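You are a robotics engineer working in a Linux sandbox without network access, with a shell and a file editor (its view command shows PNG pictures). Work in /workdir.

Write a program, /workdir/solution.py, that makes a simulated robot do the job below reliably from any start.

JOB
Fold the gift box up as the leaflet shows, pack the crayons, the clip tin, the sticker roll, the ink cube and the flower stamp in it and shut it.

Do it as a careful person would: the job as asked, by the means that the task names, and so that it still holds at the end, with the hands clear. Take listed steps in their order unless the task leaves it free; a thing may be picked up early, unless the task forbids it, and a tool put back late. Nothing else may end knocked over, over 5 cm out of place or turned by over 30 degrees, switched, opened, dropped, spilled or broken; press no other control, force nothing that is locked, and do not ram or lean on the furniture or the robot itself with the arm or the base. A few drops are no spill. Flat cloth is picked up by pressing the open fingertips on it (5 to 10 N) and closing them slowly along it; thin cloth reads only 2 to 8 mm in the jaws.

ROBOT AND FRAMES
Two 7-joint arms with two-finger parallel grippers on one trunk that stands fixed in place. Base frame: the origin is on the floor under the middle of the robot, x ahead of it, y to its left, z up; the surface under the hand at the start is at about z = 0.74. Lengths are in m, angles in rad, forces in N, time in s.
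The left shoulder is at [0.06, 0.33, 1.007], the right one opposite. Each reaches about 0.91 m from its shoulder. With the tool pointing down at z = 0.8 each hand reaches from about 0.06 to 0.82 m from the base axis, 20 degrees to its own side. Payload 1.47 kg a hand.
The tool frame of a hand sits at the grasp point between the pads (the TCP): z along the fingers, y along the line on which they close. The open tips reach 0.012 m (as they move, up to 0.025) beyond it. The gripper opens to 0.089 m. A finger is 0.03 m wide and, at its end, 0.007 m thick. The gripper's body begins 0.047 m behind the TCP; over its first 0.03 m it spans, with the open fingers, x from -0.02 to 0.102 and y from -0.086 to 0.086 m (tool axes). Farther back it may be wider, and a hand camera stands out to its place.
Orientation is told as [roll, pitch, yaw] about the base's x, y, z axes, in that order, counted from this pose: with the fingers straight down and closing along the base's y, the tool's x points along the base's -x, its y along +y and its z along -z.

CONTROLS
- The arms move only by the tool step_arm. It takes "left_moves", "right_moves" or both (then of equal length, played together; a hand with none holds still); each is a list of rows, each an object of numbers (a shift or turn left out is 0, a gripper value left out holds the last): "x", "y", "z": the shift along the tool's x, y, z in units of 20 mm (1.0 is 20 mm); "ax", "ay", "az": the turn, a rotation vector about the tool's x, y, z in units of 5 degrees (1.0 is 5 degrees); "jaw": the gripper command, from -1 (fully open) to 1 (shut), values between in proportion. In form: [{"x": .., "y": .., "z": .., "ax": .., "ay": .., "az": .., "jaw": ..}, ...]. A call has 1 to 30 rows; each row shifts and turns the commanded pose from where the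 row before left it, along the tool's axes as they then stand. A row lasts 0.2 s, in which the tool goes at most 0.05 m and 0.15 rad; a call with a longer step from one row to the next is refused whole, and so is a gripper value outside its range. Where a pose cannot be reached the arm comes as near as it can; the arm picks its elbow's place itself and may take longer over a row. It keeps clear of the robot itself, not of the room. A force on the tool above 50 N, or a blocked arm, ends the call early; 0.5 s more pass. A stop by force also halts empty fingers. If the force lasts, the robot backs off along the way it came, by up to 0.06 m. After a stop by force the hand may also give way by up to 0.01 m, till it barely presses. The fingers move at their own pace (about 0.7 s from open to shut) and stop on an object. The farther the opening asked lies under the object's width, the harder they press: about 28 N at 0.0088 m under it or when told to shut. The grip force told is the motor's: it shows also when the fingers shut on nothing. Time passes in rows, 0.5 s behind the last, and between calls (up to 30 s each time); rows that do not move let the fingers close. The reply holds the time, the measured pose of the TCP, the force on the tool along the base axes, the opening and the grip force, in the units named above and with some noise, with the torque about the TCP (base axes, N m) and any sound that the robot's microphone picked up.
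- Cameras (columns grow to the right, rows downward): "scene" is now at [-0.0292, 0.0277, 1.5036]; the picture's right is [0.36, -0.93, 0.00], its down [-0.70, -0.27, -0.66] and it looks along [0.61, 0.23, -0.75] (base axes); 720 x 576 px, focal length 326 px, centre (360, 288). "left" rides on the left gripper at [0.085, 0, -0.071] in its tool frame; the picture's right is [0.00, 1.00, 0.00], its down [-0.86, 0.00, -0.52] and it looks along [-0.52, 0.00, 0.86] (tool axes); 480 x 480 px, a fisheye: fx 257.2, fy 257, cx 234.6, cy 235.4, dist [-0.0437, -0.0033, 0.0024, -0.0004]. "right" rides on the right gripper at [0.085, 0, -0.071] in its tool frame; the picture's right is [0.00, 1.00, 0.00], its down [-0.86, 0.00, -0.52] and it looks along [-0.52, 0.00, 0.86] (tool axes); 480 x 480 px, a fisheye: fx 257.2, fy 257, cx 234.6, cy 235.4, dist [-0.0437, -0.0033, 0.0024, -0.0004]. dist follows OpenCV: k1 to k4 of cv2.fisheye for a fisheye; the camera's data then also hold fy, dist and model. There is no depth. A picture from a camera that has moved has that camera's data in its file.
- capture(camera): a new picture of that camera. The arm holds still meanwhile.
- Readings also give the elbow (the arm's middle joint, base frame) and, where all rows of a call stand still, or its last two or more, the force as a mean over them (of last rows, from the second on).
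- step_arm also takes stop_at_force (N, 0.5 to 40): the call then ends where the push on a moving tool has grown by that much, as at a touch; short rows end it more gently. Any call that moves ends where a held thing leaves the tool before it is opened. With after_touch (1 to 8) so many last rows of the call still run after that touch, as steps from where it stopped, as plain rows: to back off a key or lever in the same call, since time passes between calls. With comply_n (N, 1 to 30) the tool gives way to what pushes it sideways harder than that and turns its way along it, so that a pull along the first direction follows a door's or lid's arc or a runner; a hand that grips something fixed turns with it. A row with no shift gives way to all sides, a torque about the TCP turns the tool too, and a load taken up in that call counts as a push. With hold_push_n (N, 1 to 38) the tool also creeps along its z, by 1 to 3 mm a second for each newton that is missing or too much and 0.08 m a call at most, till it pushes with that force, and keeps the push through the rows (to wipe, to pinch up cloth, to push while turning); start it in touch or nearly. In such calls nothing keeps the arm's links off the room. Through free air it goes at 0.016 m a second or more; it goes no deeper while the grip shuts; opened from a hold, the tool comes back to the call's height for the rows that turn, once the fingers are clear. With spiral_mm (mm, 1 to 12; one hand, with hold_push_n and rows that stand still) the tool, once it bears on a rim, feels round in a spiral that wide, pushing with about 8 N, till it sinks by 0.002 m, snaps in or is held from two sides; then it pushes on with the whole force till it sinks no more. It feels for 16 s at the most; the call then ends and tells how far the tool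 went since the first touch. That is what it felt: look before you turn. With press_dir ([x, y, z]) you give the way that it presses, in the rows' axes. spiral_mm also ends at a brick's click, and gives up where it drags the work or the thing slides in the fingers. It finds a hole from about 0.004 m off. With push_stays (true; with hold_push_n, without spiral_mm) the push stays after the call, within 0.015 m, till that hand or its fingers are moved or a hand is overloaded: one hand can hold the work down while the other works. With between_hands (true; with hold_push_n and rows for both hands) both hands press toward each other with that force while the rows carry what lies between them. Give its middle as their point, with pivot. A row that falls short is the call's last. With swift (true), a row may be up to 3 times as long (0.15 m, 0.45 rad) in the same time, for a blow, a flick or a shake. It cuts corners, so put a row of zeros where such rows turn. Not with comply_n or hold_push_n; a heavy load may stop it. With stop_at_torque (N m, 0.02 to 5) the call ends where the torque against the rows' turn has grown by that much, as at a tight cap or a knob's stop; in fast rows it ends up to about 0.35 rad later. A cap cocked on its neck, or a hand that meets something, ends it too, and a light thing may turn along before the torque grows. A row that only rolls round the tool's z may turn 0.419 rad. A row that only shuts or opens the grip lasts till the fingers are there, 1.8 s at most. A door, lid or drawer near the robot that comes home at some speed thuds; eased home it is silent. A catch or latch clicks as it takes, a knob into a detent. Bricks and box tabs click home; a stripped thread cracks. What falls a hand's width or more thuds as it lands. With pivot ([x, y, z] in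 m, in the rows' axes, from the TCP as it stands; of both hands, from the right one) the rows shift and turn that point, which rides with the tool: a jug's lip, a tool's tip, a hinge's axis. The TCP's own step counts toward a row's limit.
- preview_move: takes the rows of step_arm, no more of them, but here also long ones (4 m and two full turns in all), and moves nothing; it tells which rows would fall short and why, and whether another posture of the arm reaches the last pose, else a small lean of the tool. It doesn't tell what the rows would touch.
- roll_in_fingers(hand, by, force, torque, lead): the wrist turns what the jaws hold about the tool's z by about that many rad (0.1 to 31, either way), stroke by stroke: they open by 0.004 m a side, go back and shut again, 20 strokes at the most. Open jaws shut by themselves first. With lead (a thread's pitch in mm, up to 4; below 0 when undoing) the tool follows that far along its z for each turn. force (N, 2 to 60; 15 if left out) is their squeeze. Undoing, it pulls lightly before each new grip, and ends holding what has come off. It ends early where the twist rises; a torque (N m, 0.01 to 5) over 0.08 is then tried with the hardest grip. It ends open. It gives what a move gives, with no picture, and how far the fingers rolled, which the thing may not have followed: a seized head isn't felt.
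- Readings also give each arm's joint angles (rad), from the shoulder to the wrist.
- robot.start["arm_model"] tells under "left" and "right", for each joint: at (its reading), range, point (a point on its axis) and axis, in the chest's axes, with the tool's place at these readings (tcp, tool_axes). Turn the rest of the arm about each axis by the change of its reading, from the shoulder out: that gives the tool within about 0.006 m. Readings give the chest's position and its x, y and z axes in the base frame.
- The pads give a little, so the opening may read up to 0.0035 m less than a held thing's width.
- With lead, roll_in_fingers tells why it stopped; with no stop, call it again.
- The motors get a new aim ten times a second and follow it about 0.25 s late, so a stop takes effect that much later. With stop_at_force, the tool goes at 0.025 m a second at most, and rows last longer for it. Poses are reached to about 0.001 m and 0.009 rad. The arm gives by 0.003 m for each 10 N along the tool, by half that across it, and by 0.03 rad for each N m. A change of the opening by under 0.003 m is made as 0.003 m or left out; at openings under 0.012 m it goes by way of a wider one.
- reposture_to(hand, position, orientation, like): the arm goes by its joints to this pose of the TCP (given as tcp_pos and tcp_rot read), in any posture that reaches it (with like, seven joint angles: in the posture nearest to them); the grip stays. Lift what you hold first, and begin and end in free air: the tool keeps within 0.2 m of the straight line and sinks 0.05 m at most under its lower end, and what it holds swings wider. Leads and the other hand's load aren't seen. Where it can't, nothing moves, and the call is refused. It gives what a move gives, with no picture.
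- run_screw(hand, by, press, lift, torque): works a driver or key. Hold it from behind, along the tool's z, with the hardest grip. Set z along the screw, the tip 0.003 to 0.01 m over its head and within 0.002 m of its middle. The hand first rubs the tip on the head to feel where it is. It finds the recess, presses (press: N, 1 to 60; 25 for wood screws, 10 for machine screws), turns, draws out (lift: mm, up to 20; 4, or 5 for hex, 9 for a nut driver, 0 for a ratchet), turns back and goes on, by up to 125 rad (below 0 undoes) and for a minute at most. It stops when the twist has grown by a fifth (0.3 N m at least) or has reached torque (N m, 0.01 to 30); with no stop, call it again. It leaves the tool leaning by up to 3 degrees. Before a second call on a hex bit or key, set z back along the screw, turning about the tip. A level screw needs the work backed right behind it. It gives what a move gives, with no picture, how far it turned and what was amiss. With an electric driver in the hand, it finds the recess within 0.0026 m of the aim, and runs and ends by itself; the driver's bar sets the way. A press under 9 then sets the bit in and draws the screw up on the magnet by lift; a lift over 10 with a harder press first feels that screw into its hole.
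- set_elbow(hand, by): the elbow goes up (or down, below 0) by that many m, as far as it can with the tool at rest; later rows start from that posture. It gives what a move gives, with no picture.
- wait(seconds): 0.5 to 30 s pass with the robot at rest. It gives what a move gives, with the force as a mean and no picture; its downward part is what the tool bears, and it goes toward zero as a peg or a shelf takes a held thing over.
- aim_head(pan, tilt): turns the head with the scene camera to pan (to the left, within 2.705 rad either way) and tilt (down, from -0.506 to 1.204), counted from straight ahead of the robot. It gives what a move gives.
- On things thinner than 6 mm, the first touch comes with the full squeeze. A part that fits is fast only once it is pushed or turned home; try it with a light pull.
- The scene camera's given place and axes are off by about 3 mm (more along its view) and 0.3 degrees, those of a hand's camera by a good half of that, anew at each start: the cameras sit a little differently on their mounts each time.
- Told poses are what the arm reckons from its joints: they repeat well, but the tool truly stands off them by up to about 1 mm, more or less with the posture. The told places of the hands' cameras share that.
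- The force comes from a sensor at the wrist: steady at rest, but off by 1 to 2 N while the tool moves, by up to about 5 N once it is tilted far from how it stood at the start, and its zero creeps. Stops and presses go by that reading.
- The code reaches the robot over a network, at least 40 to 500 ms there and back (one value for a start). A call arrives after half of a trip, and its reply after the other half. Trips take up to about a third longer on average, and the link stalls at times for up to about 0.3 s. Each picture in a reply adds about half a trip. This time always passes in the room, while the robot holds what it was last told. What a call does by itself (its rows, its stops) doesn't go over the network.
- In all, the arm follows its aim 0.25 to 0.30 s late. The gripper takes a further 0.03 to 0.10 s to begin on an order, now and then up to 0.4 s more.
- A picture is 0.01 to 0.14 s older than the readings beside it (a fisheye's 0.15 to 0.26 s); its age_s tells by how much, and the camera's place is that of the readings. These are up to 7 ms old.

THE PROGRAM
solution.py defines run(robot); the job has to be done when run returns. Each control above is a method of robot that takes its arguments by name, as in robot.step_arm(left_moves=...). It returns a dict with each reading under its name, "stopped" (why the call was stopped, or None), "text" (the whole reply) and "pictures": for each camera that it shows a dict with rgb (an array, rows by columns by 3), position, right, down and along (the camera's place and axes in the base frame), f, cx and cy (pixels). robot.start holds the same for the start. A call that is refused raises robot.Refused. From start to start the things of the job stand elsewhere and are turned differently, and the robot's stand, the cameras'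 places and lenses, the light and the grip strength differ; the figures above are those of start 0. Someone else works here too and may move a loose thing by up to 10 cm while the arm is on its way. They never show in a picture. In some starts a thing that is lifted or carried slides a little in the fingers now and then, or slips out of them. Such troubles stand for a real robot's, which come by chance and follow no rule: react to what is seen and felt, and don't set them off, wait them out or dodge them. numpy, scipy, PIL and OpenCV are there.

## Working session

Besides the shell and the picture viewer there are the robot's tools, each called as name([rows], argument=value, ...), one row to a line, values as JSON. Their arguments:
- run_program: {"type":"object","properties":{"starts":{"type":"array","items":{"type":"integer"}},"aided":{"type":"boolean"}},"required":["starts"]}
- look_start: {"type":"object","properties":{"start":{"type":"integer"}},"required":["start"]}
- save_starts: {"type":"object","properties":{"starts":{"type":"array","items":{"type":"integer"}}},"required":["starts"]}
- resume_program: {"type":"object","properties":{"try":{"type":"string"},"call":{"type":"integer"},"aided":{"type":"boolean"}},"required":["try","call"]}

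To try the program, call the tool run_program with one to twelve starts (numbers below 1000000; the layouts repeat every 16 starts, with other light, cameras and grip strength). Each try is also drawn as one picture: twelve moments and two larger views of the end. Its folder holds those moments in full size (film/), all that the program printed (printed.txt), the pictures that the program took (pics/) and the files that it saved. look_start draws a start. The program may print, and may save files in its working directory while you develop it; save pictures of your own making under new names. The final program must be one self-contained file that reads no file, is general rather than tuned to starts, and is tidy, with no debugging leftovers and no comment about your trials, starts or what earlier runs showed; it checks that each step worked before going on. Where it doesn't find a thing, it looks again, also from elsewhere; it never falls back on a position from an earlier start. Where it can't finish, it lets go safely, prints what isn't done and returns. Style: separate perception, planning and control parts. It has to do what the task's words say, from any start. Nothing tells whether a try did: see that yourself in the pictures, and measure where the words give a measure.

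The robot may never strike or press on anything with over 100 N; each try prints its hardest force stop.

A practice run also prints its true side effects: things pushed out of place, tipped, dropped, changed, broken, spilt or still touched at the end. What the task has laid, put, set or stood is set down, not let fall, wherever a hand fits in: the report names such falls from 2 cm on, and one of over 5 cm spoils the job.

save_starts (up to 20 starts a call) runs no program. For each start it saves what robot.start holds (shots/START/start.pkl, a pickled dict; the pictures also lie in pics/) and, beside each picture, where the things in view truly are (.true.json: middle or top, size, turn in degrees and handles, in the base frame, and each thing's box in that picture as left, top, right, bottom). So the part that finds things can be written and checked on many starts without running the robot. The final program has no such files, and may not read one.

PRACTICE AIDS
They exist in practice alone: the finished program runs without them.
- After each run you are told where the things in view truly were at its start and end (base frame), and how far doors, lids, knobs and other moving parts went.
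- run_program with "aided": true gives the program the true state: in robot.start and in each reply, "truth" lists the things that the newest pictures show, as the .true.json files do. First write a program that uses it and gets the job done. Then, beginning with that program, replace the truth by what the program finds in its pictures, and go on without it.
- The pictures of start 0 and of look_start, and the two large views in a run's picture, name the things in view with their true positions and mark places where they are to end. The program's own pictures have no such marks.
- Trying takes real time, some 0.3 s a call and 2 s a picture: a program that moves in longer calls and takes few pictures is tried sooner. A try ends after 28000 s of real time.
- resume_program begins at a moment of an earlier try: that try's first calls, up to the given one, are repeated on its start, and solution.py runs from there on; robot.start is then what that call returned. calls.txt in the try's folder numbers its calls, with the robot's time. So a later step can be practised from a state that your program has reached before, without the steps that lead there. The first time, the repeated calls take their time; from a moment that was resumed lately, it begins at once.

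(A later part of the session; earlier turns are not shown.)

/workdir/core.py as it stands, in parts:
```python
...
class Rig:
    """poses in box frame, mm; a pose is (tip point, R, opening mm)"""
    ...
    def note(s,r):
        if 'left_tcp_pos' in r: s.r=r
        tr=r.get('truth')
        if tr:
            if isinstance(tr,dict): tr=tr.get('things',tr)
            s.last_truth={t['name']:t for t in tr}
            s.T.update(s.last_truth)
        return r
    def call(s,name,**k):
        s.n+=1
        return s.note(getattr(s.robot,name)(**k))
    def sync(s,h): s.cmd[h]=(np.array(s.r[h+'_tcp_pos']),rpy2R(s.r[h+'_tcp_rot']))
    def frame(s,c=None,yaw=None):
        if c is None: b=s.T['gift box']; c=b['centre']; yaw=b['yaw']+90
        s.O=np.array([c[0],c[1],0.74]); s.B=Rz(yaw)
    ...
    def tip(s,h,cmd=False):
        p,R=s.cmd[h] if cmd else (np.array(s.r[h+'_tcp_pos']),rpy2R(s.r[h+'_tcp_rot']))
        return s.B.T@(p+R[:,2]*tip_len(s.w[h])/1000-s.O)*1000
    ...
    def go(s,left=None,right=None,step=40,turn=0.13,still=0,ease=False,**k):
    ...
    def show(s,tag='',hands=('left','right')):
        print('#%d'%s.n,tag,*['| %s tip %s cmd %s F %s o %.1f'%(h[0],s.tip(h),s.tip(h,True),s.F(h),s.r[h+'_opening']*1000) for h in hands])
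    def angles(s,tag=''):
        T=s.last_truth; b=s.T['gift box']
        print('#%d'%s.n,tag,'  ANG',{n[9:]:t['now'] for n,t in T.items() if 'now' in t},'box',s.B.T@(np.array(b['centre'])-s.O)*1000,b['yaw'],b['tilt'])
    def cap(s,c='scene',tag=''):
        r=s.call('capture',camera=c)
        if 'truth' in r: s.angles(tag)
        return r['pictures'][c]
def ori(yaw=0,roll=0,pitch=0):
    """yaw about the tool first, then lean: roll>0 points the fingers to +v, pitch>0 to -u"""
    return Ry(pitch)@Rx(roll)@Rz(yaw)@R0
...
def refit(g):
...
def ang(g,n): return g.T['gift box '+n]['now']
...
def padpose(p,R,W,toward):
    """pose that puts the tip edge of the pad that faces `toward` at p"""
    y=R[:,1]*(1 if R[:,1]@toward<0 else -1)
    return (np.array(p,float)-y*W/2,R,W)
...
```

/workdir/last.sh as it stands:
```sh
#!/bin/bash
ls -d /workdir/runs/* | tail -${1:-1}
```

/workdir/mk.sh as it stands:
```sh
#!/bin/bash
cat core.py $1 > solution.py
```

```bash
cd /workdir; python3 - <<'E'
import pickle,numpy as np
st=pickle.load(open('shots/13/start.pkl','rb'))
for h in ('left','right'): print(h,np.round(st['arm_model'][h]['range'],2).tolist(), st[h+'_joint angles'], st[h+'_tcp_pos'])
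E
cat >> core.py <<'E'
class Arm:
    def __init__(s,m,chest):
        s.q0=np.array(m['at']); s.lim=np.array(m['range']); s.P=np.array(m['point'])+chest; s.A=np.array(m['axis']); s.A/=np.linalg.norm(s.A,axis=1)[:,None]
        s.tcp=np.array(m['tcp'])+chest; s.R=np.array(m['tool_axes']).T
    def fk(s,q):
        R=np.eye(3); t=np.zeros(3); P=[];A=[]
        for i in range(7):
            p=R@s.P[i]+t; a=R@s.A[i]; P.append(p);A.append(a)
            Q=Rot.from_rotvec(a*(q[i]-s.q0[i])).as_matrix(); R=Q@R; t=Q@(t-p)+p
        return R@s.tcp+t,R@s.R,np.array(P),np.array(A)
def give(g,h):
    """compliance at the finger tips, mm per N, box frame"""
    if not hasattr(g,'arms'):
        st=g.robot.start if 'arm_model' in g.robot.start else pickle.load(open('/workdir/shots/13/start.pkl','rb'))
        g.arms={k:Arm(st['arm_model'][k],np.array(st['chest position'])) for k in ('left','right')}
    p,R,P,A=g.arms[h].fk(np.array(g.r[h+'_joint angles'])); p=p+R[:,2]*0.0245
    J=np.cross(A,p-P).T
    C=J@np.diag([.5,.9,1.9,1.,2.2,1.4,1.])@J.T+R@np.diag([.18,.18,.25])@R.T
    return g.B.T@C@g.B
def lowest(R,w=0): return abs((R@[15.6,0,0])[2])+abs((R@[0,4.6+w/2,0])[2])
def press(g,h,p,R,force=20,w=0,zc=2.8):
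    p=np.array([p[0],p[1],zc+lowest(R,w)])
    g.go(**{h:(p+Z*1.0,R,w)},ease=True); C=give(g,h)
    g.go(**{h:[(p,),(p-C@(Z*force),)]},step=3,still=1); refit(g)
def unpress(g,h,up=60):
    p=g.tip(h); g.go(**{h:[(p,),(p+Z*up,)]})
def turn_to(g,yaw0,yaw1,p0,p1,roll=0,pitch=0,w=0):
    n=int(abs(yaw1-yaw0)//60)+1
    return [(np.array(p0)+(np.array(p1)-np.array(p0))*k/n,ori(yaw0+(yaw1-yaw0)*k/n,roll*k/n,pitch*k/n),w) for k in range(1,n+1)]
E
cat > e5.py <<'E'
def run(robot):
    g=Rig(robot); g.frame()
    Y={'left':270,'right':-270}
    g.go(left=((0,120,200),ori(),0),right=((0,-120,200),ori(),0))
    g.go(left=turn_to(g,0,270,(0,120,200),(0,120,200)),right=turn_to(g,0,-270,(0,-120,200),(0,-120,200))); g.show('turned')
    print(g.r['left_joint angles'],g.r['right_joint angles'])
    for sg,h,o,name in ((1,'left','right','left side'),(-1,'right','left','right side')):
        out=np.array([0,sg,0.]); H=out*91.6; R=ori(Y[h]); L=42.9
        Ro=ori(Y[o],12*sg)
        g.go(**{h:(out*155+Z*70,R,0),o:((0,-45*sg,70),Ro,0)})
        press(g,o,(0,-45*sg),Ro,20); g.show('held')
        off=out*15.6
        g.go(**{h:(out*138+off+Z*0.8,)},ease=True,still=1); g.show('down'); C=give(g,h); print(np.round(C,2).tolist())
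        def at(th,P,T,dz=0.8):
            t=np.radians(th); rad=out*np.cos(t)+Z*np.sin(t); tan=Z*np.cos(t)-out*np.sin(t)
            return (H+Z*1.4+rad*L+tan*(dz-1.4)+off-C@(P*rad-T*tan),)
        g.go(**{h:[at(0,0,0),at(0,8,0)]},step=3,still=1); g.show('pushed'); g.angles()
        g.go(**{h:[at(th,8,3.5) for th in np.arange(5,51,5)]},step=10); g.show('lifted'); print(ang(g,name))
        g.go(**{h:[(out*128+off+Z*36,),(out*140+off+Z*36,),(out*140+off+Z*3,)]},step=15); a0=ang(g,name); print('rest',a0); g.show()
        if a0<10: continue
        d=L*np.sin(np.radians(a0))-3
        P=[]
        for th in list(np.arange(a0,90,6)):
            t=np.radians(th); f=min(1,(90-th)/40)
            P.append((H+out*(L*np.cos(t)+1.4*np.sin(t))+off+Z*(L*np.sin(t)-d)-C@(out*(2+2*f)),))
        g.go(**{h:P},still=1); g.show('up'); print(ang(g,name))
        for top in (130,140,150,160):
            P=[]
            for th in np.arange(95,top+1,5):
                t=np.radians(th); rad=out*np.cos(t)+Z*np.sin(t); tan=Z*np.cos(t)-out*np.sin(t)
                P.append((H+Z*1.4+rad*32-tan*1.4+off+C@(3*tan),))
            g.go(**{h:P},still=1); g.show(top); g.angles()
            g.go(**{h:P[::-2]+[(out*100+off+Z*33,),(out*125+off+Z*33,)]}); g.angles('rest')
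        g.cap(h)
        g.go(**{h:(out*150+Z*70,)}); unpress(g,o); g.angles()
    g.cap('scene')
E
./mk.sh e5.py
```

```text
left [[-3.05, 3.05], [-2.02, 2.06], [-3.05, 3.05], [-0.05, 3.16], [-3.05, 3.05], [-1.66, 3.11], [-3.05, 3.05]] [1.299, -0.449, -0.885, 2.133, -0.358, 1.321, -2.587] [0.4487, 0.2335, 1.024]
right [[-3.05, 3.05], [-2.02, 2.06], [-3.05, 3.05], [-0.05, 3.16], [-3.05, 3.05], [-1.66, 3.11], [-3.05, 3.05]] [1.419, -0.496, -0.846, 2.122, -0.372, 1.377, -2.431] [0.4235, -0.1865, 1.0392]
```

run_program(starts=[13], aided=true)

```text
start 13: the program ran to its end; ended at 48 s after 18 calls; force stops 0; side effects: swap is still touched; picture: runs/013_start13/film.png
truly, at the start (base frame, m): gift box middle [0.464, 0.218, 0.741], turned -97.0 degrees; crayons middle [0.618, -0.143, 0.753], turned -122.0 degrees; gift box inside top [0.466, 0.218, 0.743], turned -97.0 degrees; clip tin middle [0.506, -0.033, 0.753], turned -108.0 degrees; sticker roll middle [0.53, -0.148, 0.753], turned -118.0 degrees; ink cube middle [0.464, -0.113, 0.753], turned -124.0 degrees; flower stamp middle [0.572, -0.068, 0.754], turned -110.0 degrees; gift box front wall middle [0.372, 0.229, 0.741], turned to -0.0 degrees (shut 90.0, open 0.0); gift box left side middle [0.477, 0.331, 0.741], turned to 0.0 degrees (shut 90.0, open 0.0); gift box wall top middle [0.347, 0.232, 0.741], turned to -0.0 degrees (shut 90.0, open 0.0); gift box back wall middle [0.557, 0.208, 0.741], turned to -0.0 degrees (shut 90.0, open 0.0); gift box inner wall middle [0.323, 0.234, 0.741], turned to 0.0 degrees (shut 90.0, open 0.0); gift box left front ear middle [0.382, 0.341, 0.741], turned to -0.0 degrees (shut 90.0, open 0.0); gift box right side middle [0.451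, 0.106, 0.741], turned to 0.0 degrees (shut 90.0, open 0.0); gift box left back ear middle [0.569, 0.32, 0.741], turned to 0.0 degrees (shut 90.0, open 0.0); gift box right front ear middle [0.357, 0.117, 0.741], turned to -0.0 degrees (shut 90.0, open 0.0)
truly, at the end (base frame, m): gift box middle [0.46, 0.211, 0.741], turned -96.0 degrees; crayons middle [0.618, -0.143, 0.753], turned -122.0 degrees; gift box inside top [0.462, 0.211, 0.743], turned -96.0 degrees; clip tin middle [0.506, -0.033, 0.753], turned -108.0 degrees; sticker roll middle [0.53, -0.148, 0.753], turned -118.0 degrees; ink cube middle [0.464, -0.113, 0.753], turned -124.0 degrees; flower stamp middle [0.572, -0.068, 0.754], turned -110.0 degrees; gift box right side middle [0.448, 0.099, 0.742], turned to -0.0 degrees (shut 90.0, open 0.0); gift box left side middle [0.472, 0.324, 0.742], turned to 0.2 degrees (shut 90.0, open 0.0); gift box right back ear middle [0.54, 0.089, 0.742], turned to 0.1 degrees (shut 90.0, open 0.0); gift box left back ear middle [0.564, 0.314, 0.742], turned to 0.2 degrees (shut 90.0, open 0.0); gift box right front ear middle [0.353, 0.109, 0.742], turned to 0.0 degrees (shut 90.0, open 0.0); gift box back wall middle [0.553, 0.202, 0.741], turned to 0.1 degrees (shut 90.0, open 0.0); gift box front wall middle [0.367, 0.221, 0.742], turned to 0.0 degrees (shut 90.0, open 0.0); gift box left front ear middle [0.377, 0.333, 0.742], turned to 0.0 degrees (shut 90.0, open 0.0); gift box wall top middle [0.342, 0.223, 0.742], turned to -0.0 degrees (shut 90.0, open 0.0)
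truly, parts that move: gift box front wall turns from 90 (shut) to 0 (open) degrees: -0 at the start, -0 to -0 on the way, 0 at the end; gift box left side turns from 90 (shut) to 0 (open) degrees: 0 at the start, 0 to 0.2 on the way, 0.2 at the end; gift box wall top turns from 90 (shut) to 0 (open) degrees: -0 at the start, -0 to -0 on the way, -0 at the end; gift box back wall turns from 90 (shut) to 0 (open) degrees: -0 at the start, -0 to 0.1 on the way, 0.1 at the end; gift box inner wall turns from 90 (shut) to 0 (open) degrees: 0 at the start, 0 to 0 on the way, 0 at the end; gift box left front ear turns from 90 (shut) to 0 (open) degrees: -0 at the start, -0 to -0 on the way, 0 at the end; gift box right side turns from 90 (shut) to 0 (open) degrees: 0 at the start, 0 to 0.2 on the way, -0 at the end; gift box left back ear turns from 90 (shut) to 0 (open) degrees: 0 at the start, 0 to 0.2 on the way, 0.2 at the end
1.522] [1.763, 1.005, -1.545, 1.492, 1.002, 1.588, 1.963]
#6 held | l tip [  0.6 155.8  70.8] cmd [  1.1 155.   70. ] F [ 0.  -0.3 -0.2] o 0.0 | r tip [ -1.  -45.4   5.7] cmd [ -7.  -48.1 -10.7] F [ 2.   0.2 20.1] o 0.0
#7 down | l tip [  0.3 153.5   0.9] cmd [  0.  153.6   0.8] F [ 0.   0.  -0.5] o 0.0 | r tip [ -1.1 -45.4   5.7] cmd [ -7.  -48.1 -10.7] F [ 1.9  0.1 20.2] o 0.0
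[[0.62, -0.03, 0.26], [-0.03, 0.72, 0.05], [0.26, 0.05, 0.47]]
#8 pushed | l tip [  0.6 149.5   0.9] cmd [  0.3 144.4   0.4] F [0.4 8.2 1.2] o 0.0 | r tip [ -1.1 -45.4   5.7] cmd [ -7.  -48.1 -10.7] F [ 1.8 -0.2 20.3] o 0.0
#8    ANG {'left side': -0.0, 'right side': 0.1, 'left back ear': 0.0, 'left front ear': -0.0, 'front wall': 0.0, 'back wall': 0.1, 'right back ear': 0.1, 'right front ear': 0.0, 'wall top': -0.0} box [-0.2 -0.   1. ] -97.0 0
#9 lifted | l tip [ -0.9 129.4  31.9] cmd [ -0.8 129.4  31.7] F [-0.1 -0.3 -0.6] o 0.0 | r tip [ -1.1 -45.5   5.7] cmd [ -7.  -48.1 -10.7] F [ 2.1  0.  19.9] o 0.0
0.0
rest 0.0
#10  | l tip [ -0.5 156.3   2.4] cmd [ -0.  155.6   3. ] F [ 0.1 -0.3 -0.1] o 0.0 | r tip [ -1.1 -45.5   5.7] cmd [ -7.  -48.1 -10.7] F [ 1.8 -0.1 20.2] o 0.0
#13 held | l tip [ 4.  53.1  5. ] cmd [-1.2 52.5 -3.5] F [ 0.4 -1.9 14.6] o 0.0 | r tip [   1.7 -147.4   70.4] cmd [   2.2 -147.4   70. ] F [ 0.1  0.2 -0.1] o 0.0
#14 down | l tip [ 4.  53.1  5. ] cmd [-1.2 52.5 -3.5] F [ 0.6 -1.8 14.3] o 0.0 | r tip [  -0.5 -154.     1.5] cmd [  -0.  -153.6    0.8] F [0.2 0.1 0.1] o 0.0
[[0.67, -0.15, 0.32], [-0.15, 0.64, 0.11], [0.32, 0.11, 0.71]]
#15 pushed | l tip [ 4.  53.5  5. ] cmd [-1.2 52.5 -3.5] F [ 0.  -0.2 14.8] o 0.0 | r tip [  -0.3 -149.1    1.4] cmd [  -1.2 -145.     1.7] F [-0.3 -5.3  0.2] o 0.0
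#15    ANG {'right side': 0.1, 'left side': 0.1, 'right back ear': 0.1, 'right front ear': 0.0, 'left back ear': 0.2, 'back wall': 0.1, 'front wall': 0.0, 'left front ear': 0.0, 'wall top': -0.0} box [0.2 0.2 1. ] -96.0 0
#16 lifted | l tip [ 4.  53.6  5. ] cmd [-1.2 52.5 -3.5] F [ 0.  -0.4 14.7] o 0.0 | r tip [  -2.5 -130.9   32.4] cmd [  -2.4 -130.6   32. ] F [-0.   0.1  0. ] o 0.0
-0.0
rest -0.0
#17  | l tip [ 4.  53.6  5. ] cmd [-1.2 52.5 -3.5] F [-0.1 -0.3 15. ] o 0.0 | r tip [  -0.1 -156.     3.4] cmd [   0.  -155.6    3. ] F [0.1 0.  0.1] o 0.0
#18    ANG {'right side': -0.0, 'left side': 0.2, 'right back ear': 0.1, 'left back ear': 0.2, 'right front ear': 0.0, 'back wall': 0.1, 'front wall': 0.0, 'left front ear': 0.0, 'wall top': -0.0} box [0.2 0.2 1. ] -96.0 0
```

```bash
cd /workdir; cat > e6.py <<'E'
def run(robot):
    g=Rig(robot); g.frame()
    g.go(left=((0,120,200),ori(),0),right=((0,-120,200),ori(),0))
    for sg,h,o,name in ((1,'left','right','left side'),(-1,'right','left','right side')):
        out=np.array([0,sg,0.]); H=out*91.6; L=42.9
        Ro=ori(0,22*sg)
        g.go(**{h:(out*155+Z*70,ori(),0),o:((0,-25*sg,70),Ro,0)})
        press(g,o,(0,-25*sg),Ro,25); g.show('held')
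        if sg>0:
            # friction of tip on card, on table
            for p,zc in (((0,115),2.8),((0,180),0)):
                press(g,h,p,ori(),6,zc=zc); g.show('tip pressed',[h]); c=g.tip(h,1); C=give(g,h)
                for k in (2,4,6,8,10):
                    g.go(**{h:(c+C@[k,0,0],)},step=2,still=2); g.show(k,[h])
                unpress(g,h,30)
            # side face
            R=ori(90); off=out*15
            g.go(**{h:[(out*190+Z*70,ori()),(out*190+Z*70,R)]})
            g.go(**{h:(out*138+off+Z*0.5,)},ease=True,still=1); C=give(g,h)
            p=H+out*L+off+Z*0.5
            g.go(**{h:[(p,),(p-C@(10*out),)]},step=3,still=2); g.show('pushed',[h])
            for k in (1,2,3,4,5,6):
                g.go(**{h:(p-C@(10*out-k*Z),)},still=2); g.show((k,ang(g,name)),[h])
            g.go(**{h:[(out*190+Z*10,),(out*190+Z*70,),(out*190+Z*70,ori())]})
        R=ori(0,-3.5*sg); W=60
        for P,dz in ((6,0.3),(8,0.3),(10,0.3)):
            g.go(**{h:padpose(out*142+Z*50,R,W,-out)})
            g.go(**{h:padpose(out*138+Z*(dz+.3),R,W,-out)},ease=True,still=1); C=give(g,h)
            def at(th,P,T):
                t=np.radians(th); rad=out*np.cos(t)+Z*np.sin(t); tan=Z*np.cos(t)-out*np.sin(t)
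                return padpose(H+out*(L*np.cos(t)+1.4*np.sin(t))+Z*(dz+.3+L*np.sin(t))-C@(P*rad-T*tan),R,W,-out)
            g.go(**{h:[at(0,0,0),at(0,P,0)]},step=3,still=1); g.show('pushed')
            g.go(**{h:[at(th,P,0) for th in np.arange(5,56,5)]},step=10); g.show('lifted'); print(ang(g,name))
            g.go(**{h:[padpose(out*135+Z*35,R,W,-out),padpose(out*150+Z*50,R,W,-out)]}); print('rest',ang(g,name))
            if ang(g,name)>8: break
        unpress(g,o); g.angles()
E
./mk.sh e6.py
```

```text
(no output)
```

run_program(starts=[13], aided=true)

```text
start 13: the program ran to its end; ended at 138 s after 65 calls; force stops 0; side effects: none; picture: runs/014_start13/film.png
truly, at the start (base frame, m): gift box middle [0.464, 0.218, 0.741], turned -97.0 degrees; crayons middle [0.618, -0.143, 0.753], turned -122.0 degrees; gift box inside top [0.466, 0.218, 0.743], turned -97.0 degrees; clip tin middle [0.506, -0.033, 0.753], turned -108.0 degrees; sticker roll middle [0.53, -0.148, 0.753], turned -118.0 degrees; ink cube middle [0.464, -0.113, 0.753], turned -124.0 degrees; flower stamp middle [0.572, -0.068, 0.754], turned -110.0 degrees; gift box front wall middle [0.372, 0.229, 0.741], turned to -0.0 degrees (shut 90.0, open 0.0); gift box left side middle [0.477, 0.331, 0.741], turned to 0.0 degrees (shut 90.0, open 0.0); gift box wall top middle [0.347, 0.232, 0.741], turned to -0.0 degrees (shut 90.0, open 0.0); gift box back wall middle [0.557, 0.208, 0.741], turned to -0.0 degrees (shut 90.0, open 0.0); gift box inner wall middle [0.323, 0.234, 0.741], turned to 0.0 degrees (shut 90.0, open 0.0); gift box left front ear middle [0.382, 0.341, 0.741], turned to -0.0 degrees (shut 90.0, open 0.0); gift box right side middle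 [0.451, 0.106, 0.741], turned to 0.0 degrees (shut 90.0, open 0.0); gift box left back ear middle [0.569, 0.32, 0.741], turned to 0.0 degrees (shut 90.0, open 0.0); gift box right front ear middle [0.357, 0.117, 0.741], turned to -0.0 degrees (shut 90.0, open 0.0)
truly, at the end (base frame, m): gift box middle [0.462, 0.218, 0.742], turned -97.0 degrees; crayons middle [0.618, -0.143, 0.753], turned -122.0 degrees; gift box inside top [0.464, 0.217, 0.743], turned -97.0 degrees; clip tin middle [0.506, -0.033, 0.753], turned -108.0 degrees; sticker roll middle [0.53, -0.148, 0.753], turned -118.0 degrees; ink cube middle [0.464, -0.113, 0.753], turned -124.0 degrees; flower stamp middle [0.572, -0.068, 0.754], turned -110.0 degrees; gift box right side middle [0.449, 0.105, 0.742], turned to 0.1 degrees (shut 90.0, open 0.0); gift box left side middle [0.476, 0.33, 0.742], turned to 0.1 degrees (shut 90.0, open 0.0); gift box right back ear middle [0.541, 0.094, 0.742], turned to 0.1 degrees (shut 90.0, open 0.0); gift box right front ear middle [0.354, 0.117, 0.742], turned to 0.0 degrees (shut 90.0, open 0.0); gift box back wall middle [0.555, 0.206, 0.742], turned to -0.0 degrees (shut 90.0, open 0.0); gift box front wall middle [0.37, 0.229, 0.742], turned to 0.0 degrees (shut 90.0, open 0.0); gift box left back ear middle [0.568, 0.319, 0.742], turned to 0.1 degrees (shut 90.0, open 0.0); gift box left front ear middle [0.381, 0.341, 0.742], turned to 0.0 degrees (shut 90.0, open 0.0); gift box wall top middle [0.345, 0.232, 0.742], turned to -0.0 degrees (shut 90.0, open 0.0)
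truly, parts that move: gift box front wall turns from 90 (shut) to 0 (open) degrees: -0 at the start, -0 to -0 on the way, 0 at the end; gift box left side turns from 90 (shut) to 0 (open) degrees: 0 at the start, 0 to 1.9 on the way, 0.1 at the end; gift box wall top turns from 90 (shut) to 0 (open) degrees: -0 at the start, -0 to -0 on the way, -0 at the end; gift box back wall turns from 90 (shut) to 0 (open) degrees: -0 at the start, -0 to 0.1 on the way, -0 at the end; gift box inner wall turns from 90 (shut) to 0 (open) degrees: 0 at the start, 0 to 0 on the way, -0 at the end; gift box left front ear turns from 90 (shut) to 0 (open) degrees: -0 at the start, -0 to -0 on the way, 0 at the end; gift box right side turns from 90 (shut) to 0 (open) degrees: 0 at the start, 0 to 0.7 on the way, 0.1 at the end; gift box left back ear turns from 90 (shut) to 0 (open) degrees: 0 at the start, 0 to 0.1 on the way, 0.1 at the end
] cmd [ -7.5 -30.7 -15.8] F [ 1.5 -2.  22. ] o 0.0
#34 lifted | l tip [-1.5 85.8 35.7] cmd [-1.1 85.4 35.7] F [0. 0. 0.] o 60.0 | r tip [ -1.4 -25.8   3.1] cmd [ -7.5 -30.7 -15.8] F [ 1.7 -1.8 22. ] o 0.0
0.1
rest 0.1
#38 pushed | l tip [  0.1 102.9   2.6] cmd [ 0.2 98.9  3.1] F [-0.6  5.7 -0.3] o 61.2 | r tip [ -1.4 -25.7   3.1] cmd [ -7.5 -30.7 -15.8] F [ 1.5 -2.  22. ] o 0.0
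#39 lifted | l tip [-1.3 85.3 35.6] cmd [-1.4 84.7 35.1] F [-0.1 -0.   0.2] o 60.0 | r tip [ -1.4 -25.7   3.1] cmd [ -7.5 -30.7 -15.8] F [ 1.1 -2.4 22.7] o 0.0
0.0
rest 0.0
#43 pushed | l tip [ -0.3 102.6   2.4] cmd [ 0.2 97.5  3.2] F [-0.7  7.7  0. ] o 61.6 | r tip [ -1.4 -25.7   3.1] cmd [ -7.5 -30.7 -15.8] F [ 1.5 -1.8 22. ] o 0.0
#44 lifted | l tip [-1.9 84.4 33.9] cmd [-1.8 84.  34.4] F [-0.2  0.1  0. ] o 60.0 | r tip [ -1.4 -25.7   3.1] cmd [ -7.5 -30.7 -15.8] F [ 1.8 -1.4 21.6] o 0.0
0.0
rest 0.0
#46    ANG {'left side': 0.0, 'right side': 0.1, 'left back ear': 0.1, 'left front ear': 0.0, 'front wall': 0.0, 'back wall': 0.0, 'wall top': -0.0, 'right back ear': 0.1, 'right front ear': 0.0} box [-1.1 -1.1  2. ] -97.0 0
#49 held | l tip [ 1.5 27.   3.2] cmd [-4.5 29.3 -7.1] F [ 2.7 -3.1 20.7] o 0.0 | r tip [   1.7 -153.6   71.1] cmd [   2.  -153.5   70. ] F [0.1 0.1 0.1] o 0.0
#52 pushed | l tip [ 1.3 27.1  3.2] cmd [-4.5 29.3 -7.1] F [ 2.5 -2.9 21.2] o 0.0 | r tip [  -1.9 -100.     5. ] cmd [  -1.5 -100.4    3.6] F [1.  0.3 1.4] o 60.4
#53 lifted | l tip [ 1.3 27.1  3.2] cmd [-4.5 29.3 -7.1] F [ 2.4 -2.8 21.2] o 0.0 | r tip [ -2.4 -87.2  34.2] cmd [ -2.3 -85.9  34.9] F [0.1 0.2 0.1] o 60.0
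0.0
rest 0.0
#57 pushed | l tip [ 1.2 27.3  3.2] cmd [-4.5 29.3 -7.1] F [ 2.4 -2.5 21.2] o 0.0 | r tip [  -0.9 -103.5    2.6] cmd [ -2.1 -99.    4. ] F [ 0.8 -5.2 -0.3] o 61.2
#58 lifted | l tip [ 1.1 27.5  3.2] cmd [-4.5 29.3 -7.1] F [ 2.2 -2.5 21.4] o 0.0 | r tip [ -3.7 -86.6  33.8] cmd [ -3.  -85.4  34. ] F [0.1 0.2 0. ] o 60.0
0.0
rest 0.0
#62 pushed | l tip [ 0.8 28.   3.4] cmd [-4.5 29.3 -7.1] F [ 1.9 -2.1 21.3] o 0.0 | r tip [  -1.  -102.7    2.4] cmd [ -2.6 -97.6   4.3] F [ 0.5 -6.6  0. ] o 61.2
#63 lifted | l tip [ 0.7 28.1  3.3] cmd [-4.5 29.3 -7.1] F [ 1.5 -1.7 21.7] o 0.0 | r tip [ -4.  -85.9  32.8] cmd [ -3.8 -85.   33.1] F [0.2 0.  0.1] o 60.0
0.1
rest 0.1
#65    ANG {'right side': 0.1, 'left side': 0.1, 'right back ear': 0.1, 'right front ear': 0.0, 'back wall': -0.0, 'front wall': 0.0, 'left back ear': 0.1, 'left front ear': 0.0, 'wall top': -0.0} box [-1.2  1.3  2. ] -97.0 0
```

```bash
cd /workdir; cat $(./last.sh)/printed.txt
```

```text
#4 held | l tip [  0.4 154.8  70. ] cmd [  1.1 155.   70. ] F [ 0.2 -0.1  0. ] o 0.0 | r tip [ -0.8 -24.9   3.1] cmd [ -7.5 -30.7 -15.8] F [ 2.8  0.1 20.8] o 0.0
#6 tip pressed | l tip [  0.  115.    2.7] cmd [ -1.4 115.4   0.2] F [-0.5 -0.7  6.3] o 0.0
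#7 2 | l tip [ -0.  115.    2.7] cmd [ -0.2 115.4   0.7] F [-1.6 -0.8  4.9] o 0.0
#8 4 | l tip [  0.2 115.    2.7] cmd [  0.9 115.3   1.1] F [-3.2  0.3  6. ] o 0.0
#9 6 | l tip [  2.2 115.    3.1] cmd [  2.  115.2   1.6] F [-1.3  0.2  2.6] o 0.0
#10 8 | l tip [  2.9 114.9   2.8] cmd [  3.1 115.2   2. ] F [-1.7  0.1  2.5] o 0.0
#11 10 | l tip [  3.6 115.2   3. ] cmd [  4.2 115.1   2.5] F [-0.2 -0.3 -0.6] o 0.0
#14 tip pressed | l tip [ -0.5 180.1   0. ] cmd [ -1.5 180.3  -2.7] F [0.5 0.1 3.6] o 0.0
#15 2 | l tip [ -0.6 180.1   0. ] cmd [ -0.3 180.1  -2.2] F [-1.7  0.   4.6] o 0.0
#16 4 | l tip [  0.4 180.    0. ] cmd [  0.8 180.   -1.7] F [-1.8 -0.1  2.7] o 0.0
#17 6 | l tip [  1.8 179.5   0. ] cmd [  2.  179.9  -1.2] F [-2.1 -0.3  2.8] o 0.0
#18 8 | l tip [  2.4 179.3   0. ] cmd [  3.1 179.7  -0.7] F [-1.7  0.1  3.1] o 0.0
#19 10 | l tip [  4.4 179.5   0.2] cmd [  4.3 179.6  -0.2] F [-0.5 -0.5  0. ] o 0.0
#23 pushed | l tip [  0.1 149.    1.6] cmd [  0.4 142.1   0.6] F [-1.4 10.   0.2] o 0.0
#24 (1, 0.0) | l tip [  0.1 148.9   1.6] cmd [  0.7 142.1   1. ] F [-1.3  9.9  0. ] o 0.0
#25 (2, 0.0) | l tip [  0.2 148.8   1.6] cmd [  0.9 142.1   1.4] F [-1.1  9.6 -0.1] o 0.0
#26 (3, 1.8) | l tip [  0.3 149.    2.9] cmd [  1.1 142.1   1.8] F [-0.7  9.  -0.2] o 0.0
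#27 (4, 1.8) | l tip [  0.3 148.9   2.9] cmd [  1.4 142.1   2.3] F [-0.5  8.9 -0.2] o 0.0
#28 (5, 1.9) | l tip [  0.4 148.8   3. ] cmd [  1.6 142.1   2.7] F [-0.6  9.  -0.4] o 0.0
#29 (6, 1.9) | l tip [  0.4 148.8   3. ] cmd [  1.8 142.1   3.1] F [-0.6  8.9 -0.2] o 0.0
#33 pushed | l tip [  0.  103.2   2.5] cmd [  0.1 100.3   2.9] F [-0.3  4.4 -0.3] o 60.7 | r tip [ -1.3 -25.8   3.1] cmd [ -7.5 -30.7 -15.8] F [ 1.5 -2.  22. ] o 0.0
#34 lifted | l tip [-1.5 85.8 35.7] cmd [-1.1 85.4 35.7] F [0. 0. 0.] o 60.0 | r tip [ -1.4 -25.8   3.1] cmd [ -7.5 -30.7 -15.8] F [ 1.7 -1.8 22. ] o 0.0
0.1
rest 0.1
#38 pushed | l tip [  0.1 102.9   2.6] cmd [ 0.2 98.9  3.1] F [-0.6  5.7 -0.3] o 61.2 | r tip [ -1.4 -25.7   3.1] cmd [ -7.5 -30.7 -15.8] F [ 1.5 -2.  22. ] o 0.0
#39 lifted | l tip [-1.3 85.3 35.6] cmd [-1.4 84.7 35.1] F [-0.1 -0.   0.2] o 60.0 | r tip [ -1.4 -25.7   3.1] cmd [ -7.5 -30.7 -15.8] F [ 1.1 -2.4 22.7] o 0.0
0.0
rest 0.0
#43 pushed | l tip [ -0.3 102.6   2.4] cmd [ 0.2 97.5  3.2] F [-0.7  7.7  0. ] o 61.6 | r tip [ -1.4 -25.7   3.1] cmd [ -7.5 -30.7 -15.8] F [ 1.5 -1.8 22. ] o 0.0
#44 lifted | l tip [-1.9 84.4 33.9] cmd [-1.8 84.  34.4] F [-0.2  0.1  0. ] o 60.0 | r tip [ -1.4 -25.7   3.1] cmd [ -7.5 -30.7 -15.8] F [ 1.8 -1.4 21.6] o 0.0
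0.0
rest 0.0
#46    ANG {'left side': 0.0, 'right side': 0.1, 'left back ear': 0.1, 'left front ear': 0.0, 'front wall': 0.0, 'back wall': 0.0, 'wall top': -0.0, 'right back ear': 0.1, 'right front ear': 0.0} box [-1.1 -1.1  2. ] -97.0 0
#49 held | l tip [ 1.5 27.   3.2] cmd [-4.5 29.3 -7.1] F [ 2.7 -3.1 20.7] o 0.0 | r tip [   1.7 -153.6   71.1] cmd [   2.  -153.5   70. ] F [0.1 0.1 0.1] o 0.0
#52 pushed | l tip [ 1.3 27.1  3.2] cmd [-4.5 29.3 -7.1] F [ 2.5 -2.9 21.2] o 0.0 | r tip [  -1.9 -100.     5. ] cmd [  -1.5 -100.4    3.6] F [1.  0.3 1.4] o 60.4
#53 lifted | l tip [ 1.3 27.1  3.2] cmd [-4.5 29.3 -7.1] F [ 2.4 -2.8 21.2] o 0.0 | r tip [ -2.4 -87.2  34.2] cmd [ -2.3 -85.9  34.9] F [0.1 0.2 0.1] o 60.0
0.0
rest 0.0
#57 pushed | l tip [ 1.2 27.3  3.2] cmd [-4.5 29.3 -7.1] F [ 2.4 -2.5 21.2] o 0.0 | r tip [  -0.9 -103.5    2.6] cmd [ -2.1 -99.    4. ] F [ 0.8 -5.2 -0.3] o 61.2
#58 lifted | l tip [ 1.1 27.5  3.2] cmd [-4.5 29.3 -7.1] F [ 2.2 -2.5 21.4] o 0.0 | r tip [ -3.7 -86.6  33.8] cmd [ -3.  -85.4  34. ] F [0.1 0.2 0. ] o 60.0
0.0
rest 0.0
#62 pushed | l tip [ 0.8 28.   3.4] cmd [-4.5 29.3 -7.1] F [ 1.9 -2.1 21.3] o 0.0 | r tip [  -1.  -102.7    2.4] cmd [ -2.6 -97.6   4.3] F [ 0.5 -6.6  0. ] o 61.2
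#63 lifted | l tip [ 0.7 28.1  3.3] cmd [-4.5 29.3 -7.1] F [ 1.5 -1.7 21.7] o 0.0 | r tip [ -4.  -85.9  32.8] cmd [ -3.8 -85.   33.1] F [0.2 0.  0.1] o 60.0
0.1
rest 0.1
#65    ANG {'right side': 0.1, 'left side': 0.1, 'right back ear': 0.1, 'right front ear': 0.0, 'back wall': -0.0, 'front wall': 0.0, 'left back ear': 0.1, 'left front ear': 0.0, 'wall top': -0.0} box [-1.2  1.3  2. ] -97.0 0
```

```bash
cd /workdir; python3 - <<'E'
s=open('core.py').read()
s=s.replace("""        s.n+=1
        return s.note(getattr(s.robot,name)(**k))""","""        s.n+=1; t=time.time(); t0=s.r['time_s']
        r=s.note(getattr(s.robot,name)(**k)); s.times.append((name,time.time()-t,r.get('time_s',t0)-t0))
        return r""").replace("s.n=0\n","s.n=0; s.times=[]\n")
open('core.py','w').write(s)
s=open('e5.py').read()
s=s.replace("press(g,o,(0,-45*sg),Ro,20)","press(g,o,(0,-45*sg),Ro,30)").replace("dz=0.8","dz=0.2").replace("Z*0.8","Z*0.4").replace("off=out*15.6","off=out*15")
s=s.replace("at(0,8,0)","at(0,14,0)").replace("at(th,8,3.5)","at(th,14-max(0,th-25)*0.2,min(3,th/5))")
s=s.replace("if a0<10: continue","if a0<10: unpress(g,o); continue")
s=s.replace("for top in (130,140,150,160)","for top in ((135,150) if sg>0 else (145,160))")
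s+="    print([(n[:4],round(a,1),round(b,1)) for n,a,b in g.times])\n"
open('e5.py','w').write(s)
E
./mk.sh e5.py
```

```text
(no output)
```

run_program(starts=[13,4], aided=true)

```text
start 13: the program ran to its end; ended at 73 s after 27 calls; force stops 0; side effects: none; picture: runs/015_start13/film.png
truly, at the start (base frame, m): gift box middle [0.464, 0.218, 0.741], turned -97.0 degrees; crayons middle [0.618, -0.143, 0.753], turned -122.0 degrees; gift box inside top [0.466, 0.218, 0.743], turned -97.0 degrees; clip tin middle [0.506, -0.033, 0.753], turned -108.0 degrees; sticker roll middle [0.53, -0.148, 0.753], turned -118.0 degrees; ink cube middle [0.464, -0.113, 0.753], turned -124.0 degrees; flower stamp middle [0.572, -0.068, 0.754], turned -110.0 degrees; gift box front wall middle [0.372, 0.229, 0.741], turned to -0.0 degrees (shut 90.0, open 0.0); gift box left side middle [0.477, 0.331, 0.741], turned to 0.0 degrees (shut 90.0, open 0.0); gift box wall top middle [0.347, 0.232, 0.741], turned to -0.0 degrees (shut 90.0, open 0.0); gift box back wall middle [0.557, 0.208, 0.741], turned to -0.0 degrees (shut 90.0, open 0.0); gift box inner wall middle [0.323, 0.234, 0.741], turned to 0.0 degrees (shut 90.0, open 0.0); gift box left front ear middle [0.382, 0.341, 0.741], turned to -0.0 degrees (shut 90.0, open 0.0); gift box right side middle [0.451, 0.106, 0.741], turned to 0.0 degrees (shut 90.0, open 0.0); gift box left back ear middle [0.569, 0.32, 0.741], turned to 0.0 degrees (shut 90.0, open 0.0); gift box right front ear middle [0.357, 0.117, 0.741], turned to -0.0 degrees (shut 90.0, open 0.0)
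truly, at the end (base frame, m): gift box middle [0.463, 0.218, 0.741], turned -97.0 degrees; crayons middle [0.618, -0.143, 0.753], turned -122.0 degrees; gift box inside top [0.465, 0.217, 0.743], turned -97.0 degrees; clip tin middle [0.506, -0.033, 0.753], turned -108.0 degrees; sticker roll middle [0.53, -0.148, 0.753], turned -118.0 degrees; ink cube middle [0.464, -0.113, 0.753], turned -124.0 degrees; flower stamp middle [0.572, -0.068, 0.754], turned -110.0 degrees; gift box right side middle [0.45, 0.105, 0.741], turned to 0.0 degrees (shut 90.0, open 0.0); gift box left side middle [0.474, 0.313, 0.763], turned to 78.0 degrees (shut 90.0, open 0.0); gift box right back ear middle [0.542, 0.095, 0.742], turned to 0.1 degrees (shut 90.0, open 0.0); gift box right front ear middle [0.355, 0.117, 0.742], turned to 0.0 degrees (shut 90.0, open 0.0); gift box left back ear middle [0.566, 0.304, 0.762], turned to -4.9 degrees (shut 90.0, open 0.0); gift box left front ear middle [0.38, 0.326, 0.762], turned to -4.9 degrees (shut 90.0, open 0.0); gift box back wall middle [0.556, 0.207, 0.742], turned to 0.0 degrees (shut 90.0, open 0.0); gift box front wall middle [0.37, 0.229, 0.742], turned to 0.0 degrees (shut 90.0, open 0.0); gift box wall top middle [0.346, 0.231, 0.742], turned to -0.0 degrees (shut 90.0, open 0.0)
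truly, parts that move: gift box front wall turns from 90 (shut) to 0 (open) degrees: -0 at the start, -0 to -0 on the way, 0 at the end; gift box left side turns from 90 (shut) to 0 (open) degrees: 0 at the start, 0 to 142 on the way, 78 at the end; gift box wall top turns from 90 (shut) to 0 (open) degrees: -0 at the start, -0 to -0 on the way, -0 at the end; gift box back wall turns from 90 (shut) to 0 (open) degrees: -0 at the start, -0 to 0.1 on the way, 0 at the end; gift box inner wall turns from 90 (shut) to 0 (open) degrees: 0 at the start, 0 to 0 on the way, 0 at the end; gift box left front ear turns from 90 (shut) to 0 (open) degrees: -0 at the start, -14.6 to -0 on the way, -4.9 at the end; gift box right side turns from 90 (shut) to 0 (open) degrees: 0 at the start, 0 to 0.1 on the way, 0 at the end; gift box left back ear turns from 90 (shut) to 0 (open) degrees: 0 at the start, -14.6 to 0.1 on the way, -4.9 at the end
ear': -4.9, 'front wall': 0.0, 'back wall': 0.1, 'left front ear': -4.9, 'right back ear': 0.1, 'right front ear': 0.0, 'wall top': -0.0} box [-0.1 -1.   1. ] -97.0 0
#16    ANG {'left side': 78.1, 'right side': 0.1, 'left back ear': -4.9, 'front wall': 0.0, 'back wall': 0.1, 'left front ear': -4.9, 'right back ear': 0.1, 'right front ear': 0.0, 'wall top': -0.0} box [-0.1 -1.   1. ] -97.0 0
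#18    ANG {'left side': 78.0, 'right side': 0.1, 'left back ear': -4.9, 'left front ear': -4.9, 'front wall': 0.0, 'back wall': 0.0, 'right back ear': 0.1, 'right front ear': 0.0, 'wall top': -0.0} box [-1.  -2.1  1. ] -97.0 0
#21 held | l tip [ 1.8 48.5  4.5] cmd [-6.6 46.7 -8.1] F [-1.7 -1.9 25.7] o 0.0 | r tip [   0.7 -153.6   69.6] cmd [   1.6 -153.    70. ] F [0.1 0.1 0.2] o 0.0
#22 down | l tip [ 1.8 48.5  4.5] cmd [-6.6 46.7 -8.1] F [-1.5 -1.8 25.9] o 0.0 | r tip [  -0.8 -154.3    0.1] cmd [   0.  -153.     0.4] F [0.4 0.2 0.5] o 0.0
[[0.68, -0.15, 0.32], [-0.15, 0.64, 0.11], [0.32, 0.11, 0.72]]
#23 pushed | l tip [ 1.9 49.3  4.5] cmd [-6.6 46.7 -8.1] F [ 0.3  0.4 25.1] o 0.0 | r tip [  -0.6 -148.4    0.4] cmd [  -2.1 -140.5    1.8] F [  0.4 -10.    0.9] o 0.0
#23    ANG {'right side': -0.0, 'left side': 78.0, 'left back ear': -4.9, 'right front ear': 0.0, 'right back ear': 0.1, 'left front ear': -4.9, 'back wall': 0.1, 'front wall': 0.0, 'wall top': -0.0} box [0.1 0.8 1. ] -97.0 0
#24 lifted | l tip [ 1.8 49.6  4.5] cmd [-6.6 46.7 -8.1] F [ 0.3  0.7 25.2] o 0.0 | r tip [  -3.5 -131.3   31. ] cmd [  -2.8 -130.5   30.9] F [0.2 0.1 0.1] o 0.0
-0.0
rest -0.0
#25  | l tip [ 1.8 49.6  4.5] cmd [-6.6 46.7 -8.1] F [ 0.2  0.7 24.9] o 0.0 | r tip [  -1.  -156.2    2.5] cmd [  -0. -155.    3.] F [0.2 0.1 0. ] o 0.0
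#27    ANG {'right side': 0.0, 'left side': 78.0, 'right back ear': 0.1, 'right front ear': 0.0, 'left back ear': -4.9, 'left front ear': -4.9, 'back wall': 0.0, 'front wall': 0.0, 'wall top': -0.0} box [-0.   1.8  1. ] -97.0 0
[('step', 3.9, 3.2), ('step', 10.7, 8.0), ('step', 4.1, 3.0), ('step', 1.6, 1.9), ('step', 1.7, 2.0), ('step', 4.8, 3.6), ('step', 3.2, 2.4), ('step', 4.1, 2.5), ('step', 5.1, 3.0), ('step', 3.5, 2.0), ('step', 7.3, 3.9), ('step', 7.1, 3.0), ('step', 5.5, 2.5), ('step', 8.8, 3.8), ('step', 5.0, 2.6), ('capt', 2.4, 0.0), ('step', 3.0, 2.9), ('step', 3.6, 1.7), ('step', 2.3, 2.5), ('step', 2.7, 2.1), ('step', 4.7, 2.7), ('step', 4.0, 2.6), ('step', 4.9, 2.4), ('step', 6.4, 3.1), ('step', 4.6, 2.0), ('step', 3.8, 2.5), ('capt', 1.8, 0.0)]

start 4: the program ran to its end; ended at 46 s after 20 calls; force stops 0; side effects: none; picture: runs/015_start4/film.png
truly, at the start (base frame, m): gift box middle [0.542, 0.17, 0.741], turned -86.0 degrees; crayons middle [0.652, -0.142, 0.753], turned -73.0 degrees; gift box inside top [0.543, 0.17, 0.743], turned -86.0 degrees; clip tin middle [0.496, -0.152, 0.753], turned -59.0 degrees; sticker roll middle [0.598, -0.21, 0.753], turned -69.0 degrees; ink cube middle [0.527, -0.236, 0.753], turned -75.0 degrees; flower stamp middle [0.566, -0.126, 0.754], turned -61.0 degrees; gift box right front ear middle [0.455, 0.051, 0.741], turned to -0.0 degrees (shut 90.0, open 0.0); gift box front wall middle [0.449, 0.163, 0.741], turned to -0.0 degrees (shut 90.0, open 0.0); gift box wall top middle [0.424, 0.162, 0.741], turned to -0.0 degrees (shut 90.0, open 0.0); gift box inner wall middle [0.399, 0.16, 0.741], turned to 0.0 degrees (shut 90.0, open 0.0); gift box right side middle [0.55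, 0.057, 0.741], turned to 0.0 degrees (shut 90.0, open 0.0); cream goods tray middle [0.582, -0.168, 0.745], turned -69.0 degrees; rag middle [0.527, -0.417, 0.75], its own corners [[0.386, -0.317, 0.741], [0.388, -0.49, 0.744], [0.673, -0.539, 0.741], [0.662, -0.325, 0.741]], 58% lying open; gift box left front ear middle [0.438, 0.276, 0.741], turned to -0.0 degrees (shut 90.0, open 0.0); gift box right back ear middle [0.642, 0.064, 0.741], turned to 0.0 degrees (shut 90.0, open 0.0)
truly, at the end (base frame, m): gift box middle [0.54, 0.17, 0.741], turned -86.0 degrees; crayons middle [0.652, -0.142, 0.753], turned -73.0 degrees; gift box inside top [0.542, 0.17, 0.743], turned -86.0 degrees; clip tin middle [0.496, -0.152, 0.753], turned -59.0 degrees; sticker roll middle [0.598, -0.21, 0.753], turned -69.0 degrees; ink cube middle [0.527, -0.236, 0.753], turned -75.0 degrees; flower stamp middle [0.566, -0.126, 0.754], turned -61.0 degrees; gift box right side middle [0.549, 0.057, 0.743], turned to 5.3 degrees (shut 90.0, open 0.0); gift box right back ear middle [0.641, 0.064, 0.744], turned to 0.1 degrees (shut 90.0, open 0.0); gift box left side middle [0.532, 0.282, 0.742], turned to 0.1 degrees (shut 90.0, open 0.0); gift box right front ear middle [0.454, 0.05, 0.743], turned to 0.0 degrees (shut 90.0, open 0.0); gift box back wall middle [0.633, 0.176, 0.742], turned to 0.0 degrees (shut 90.0, open 0.0); gift box front wall middle [0.447, 0.163, 0.742], turned to 0.0 degrees (shut 90.0, open 0.0); gift box left back ear middle [0.624, 0.289, 0.742], turned to 0.1 degrees (shut 90.0, open 0.0); gift box left front ear middle [0.437, 0.275, 0.742], turned to 0.0 degrees (shut 90.0, open 0.0); gift box wall top middle [0.423, 0.161, 0.742], turned to -0.0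 degrees (shut 90.0, open 0.0)
truly, parts that move: gift box right front ear turns from 90 (shut) to 0 (open) degrees: -0 at the start, -0 to -0 on the way, 0 at the end; gift box front wall turns from 90 (shut) to 0 (open) degrees: -0 at the start, -0 to -0 on the way, 0 at the end; gift box wall top turns from 90 (shut) to 0 (open) degrees: -0 at the start, -0 to -0 on the way, -0 at the end; gift box inner wall turns from 90 (shut) to 0 (open) degrees: 0 at the start, 0 to 0 on the way, 0 at the end; gift box right side turns from 90 (shut) to 0 (open) degrees: 0 at the start, 0 to 5.3 on the way, 5.3 at the end; gift box left front ear turns from 90 (shut) to 0 (open) degrees: -0 at the start, -0 to -0 on the way, 0 at the end; gift box right back ear turns from 90 (shut) to 0 (open) degrees: 0 at the start, 0 to 0.1 on the way, 0.1 at the end; gift box left side turns from 90 (shut) to 0 (open) degrees: 0 at the start, 0 to 0.1 on the way, 0.1 at the end
2], [0.3, -0.02, 0.55]]
#8 pushed | l tip [ -1.  147.9   1.1] cmd [ -0.3 137.6   0.5] F [-0.1 13.2  0.6] o 0.0 | r tip [  0.9 -46.8   5.7] cmd [ -3.6 -54.7 -21.2] F [-0.8  0.8 33.5] o 0.0
#8    ANG {'left side': 0.0, 'right side': 0.1, 'left back ear': 0.0, 'left front ear': -0.0, 'back wall': 0.1, 'front wall': 0.0, 'right back ear': 0.1, 'right front ear': 0.0, 'wall top': -0.0} box [ 0.3 -1.   1. ] -86.0 0
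#9 lifted | l tip [ -2.4 128.3  32. ] cmd [ -1.7 128.4  30.9] F [-0.7 -0.1  0.2] o 0.0 | r tip [  0.9 -47.7   5.6] cmd [ -3.6 -54.7 -21.2] F [-0.7 -0.2 33.9] o 0.0
0.0
rest 0.0
#10  | l tip [ -1.  155.2   3.5] cmd [  0. 155.   3.] F [-0.9 -0.   0.5] o 0.0 | r tip [  0.9 -47.7   5.6] cmd [ -3.6 -54.7 -21.2] F [-0.5  0.3 33.9] o 0.0
#14 held | l tip [-0.3 47.2  4.7] cmd [ -8.2  49.4 -11.5] F [-1.  -1.3 25.1] o 0.0 | r tip [  -0.1 -153.5   69.9] cmd [  -0.3 -152.6   70. ] F [ 0.1 -0.   0.4] o 0.0
#15 down | l tip [-0.3 47.2  4.7] cmd [ -8.2  49.4 -11.5] F [-1.  -1.2 25.2] o 0.0 | r tip [   0.6 -153.6    0.1] cmd [  -0.  -153.     0.4] F [-0.2 -0.1  0.3] o 0.0
[[0.6, -0.18, 0.16], [-0.18, 0.75, 0.3], [0.16, 0.3, 0.77]]
#16 pushed | l tip [-0.3 48.6  4.6] cmd [ -8.2  49.4 -11.5] F [-1.3  0.9 25.6] o 0.0 | r tip [  -0.2 -148.2    1.6] cmd [  -2.6 -139.     4.4] F [  0.6 -10.9  -0.1] o 0.0
#16    ANG {'right side': 1.8, 'left side': 0.1, 'right back ear': 0.1, 'right front ear': 0.0, 'front wall': 0.0, 'back wall': 0.1, 'left back ear': 0.1, 'left front ear': 0.0, 'wall top': -0.0} box [-0.1  1.4  1. ] -86.0 0
#17 lifted | l tip [-0.3 49.1  4.6] cmd [ -8.2  49.4 -11.5] F [-1.4  1.  25.6] o 0.0 | r tip [  -2.  -131.    31.9] cmd [  -2.3 -130.5   32.1] F [-0.2 -0.1 -0.2] o 0.0
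5.3
rest 5.3
#18  | l tip [-0.3 49.1  4.6] cmd [ -8.2  49.4 -11.5] F [-1.4  1.1 25.5] o 0.0 | r tip [  -0.9 -155.3    2.7] cmd [  -0. -155.    3.] F [-0.2  0.   0.5] o 0.0
#20    ANG {'right side': 5.3, 'right back ear': 0.1, 'left side': 0.1, 'right front ear': 0.0, 'back wall': 0.0, 'front wall': 0.0, 'left back ear': 0.1, 'left front ear': 0.0, 'wall top': -0.0} box [-1.   2.5  1. ] -86.0 0
[('step', 3.9, 3.3), ('step', 8.6, 7.4), ('step', 4.1, 2.7), ('step', 2.1, 1.5), ('step', 1.5, 1.7), ('step', 5.1, 3.1), ('step', 3.0, 2.1), ('step', 3.6, 2.0), ('step', 3.8, 2.7), ('step', 3.1, 1.9), ('step', 2.1, 1.3), ('step', 1.5, 1.5), ('step', 2.0, 1.7), ('step', 4.5, 2.4), ('step', 5.1, 2.3), ('step', 4.9, 2.1), ('step', 5.9, 2.7), ('step', 5.2, 1.8), ('step', 2.3, 1.3), ('capt', 1.3, 0.0)]
```

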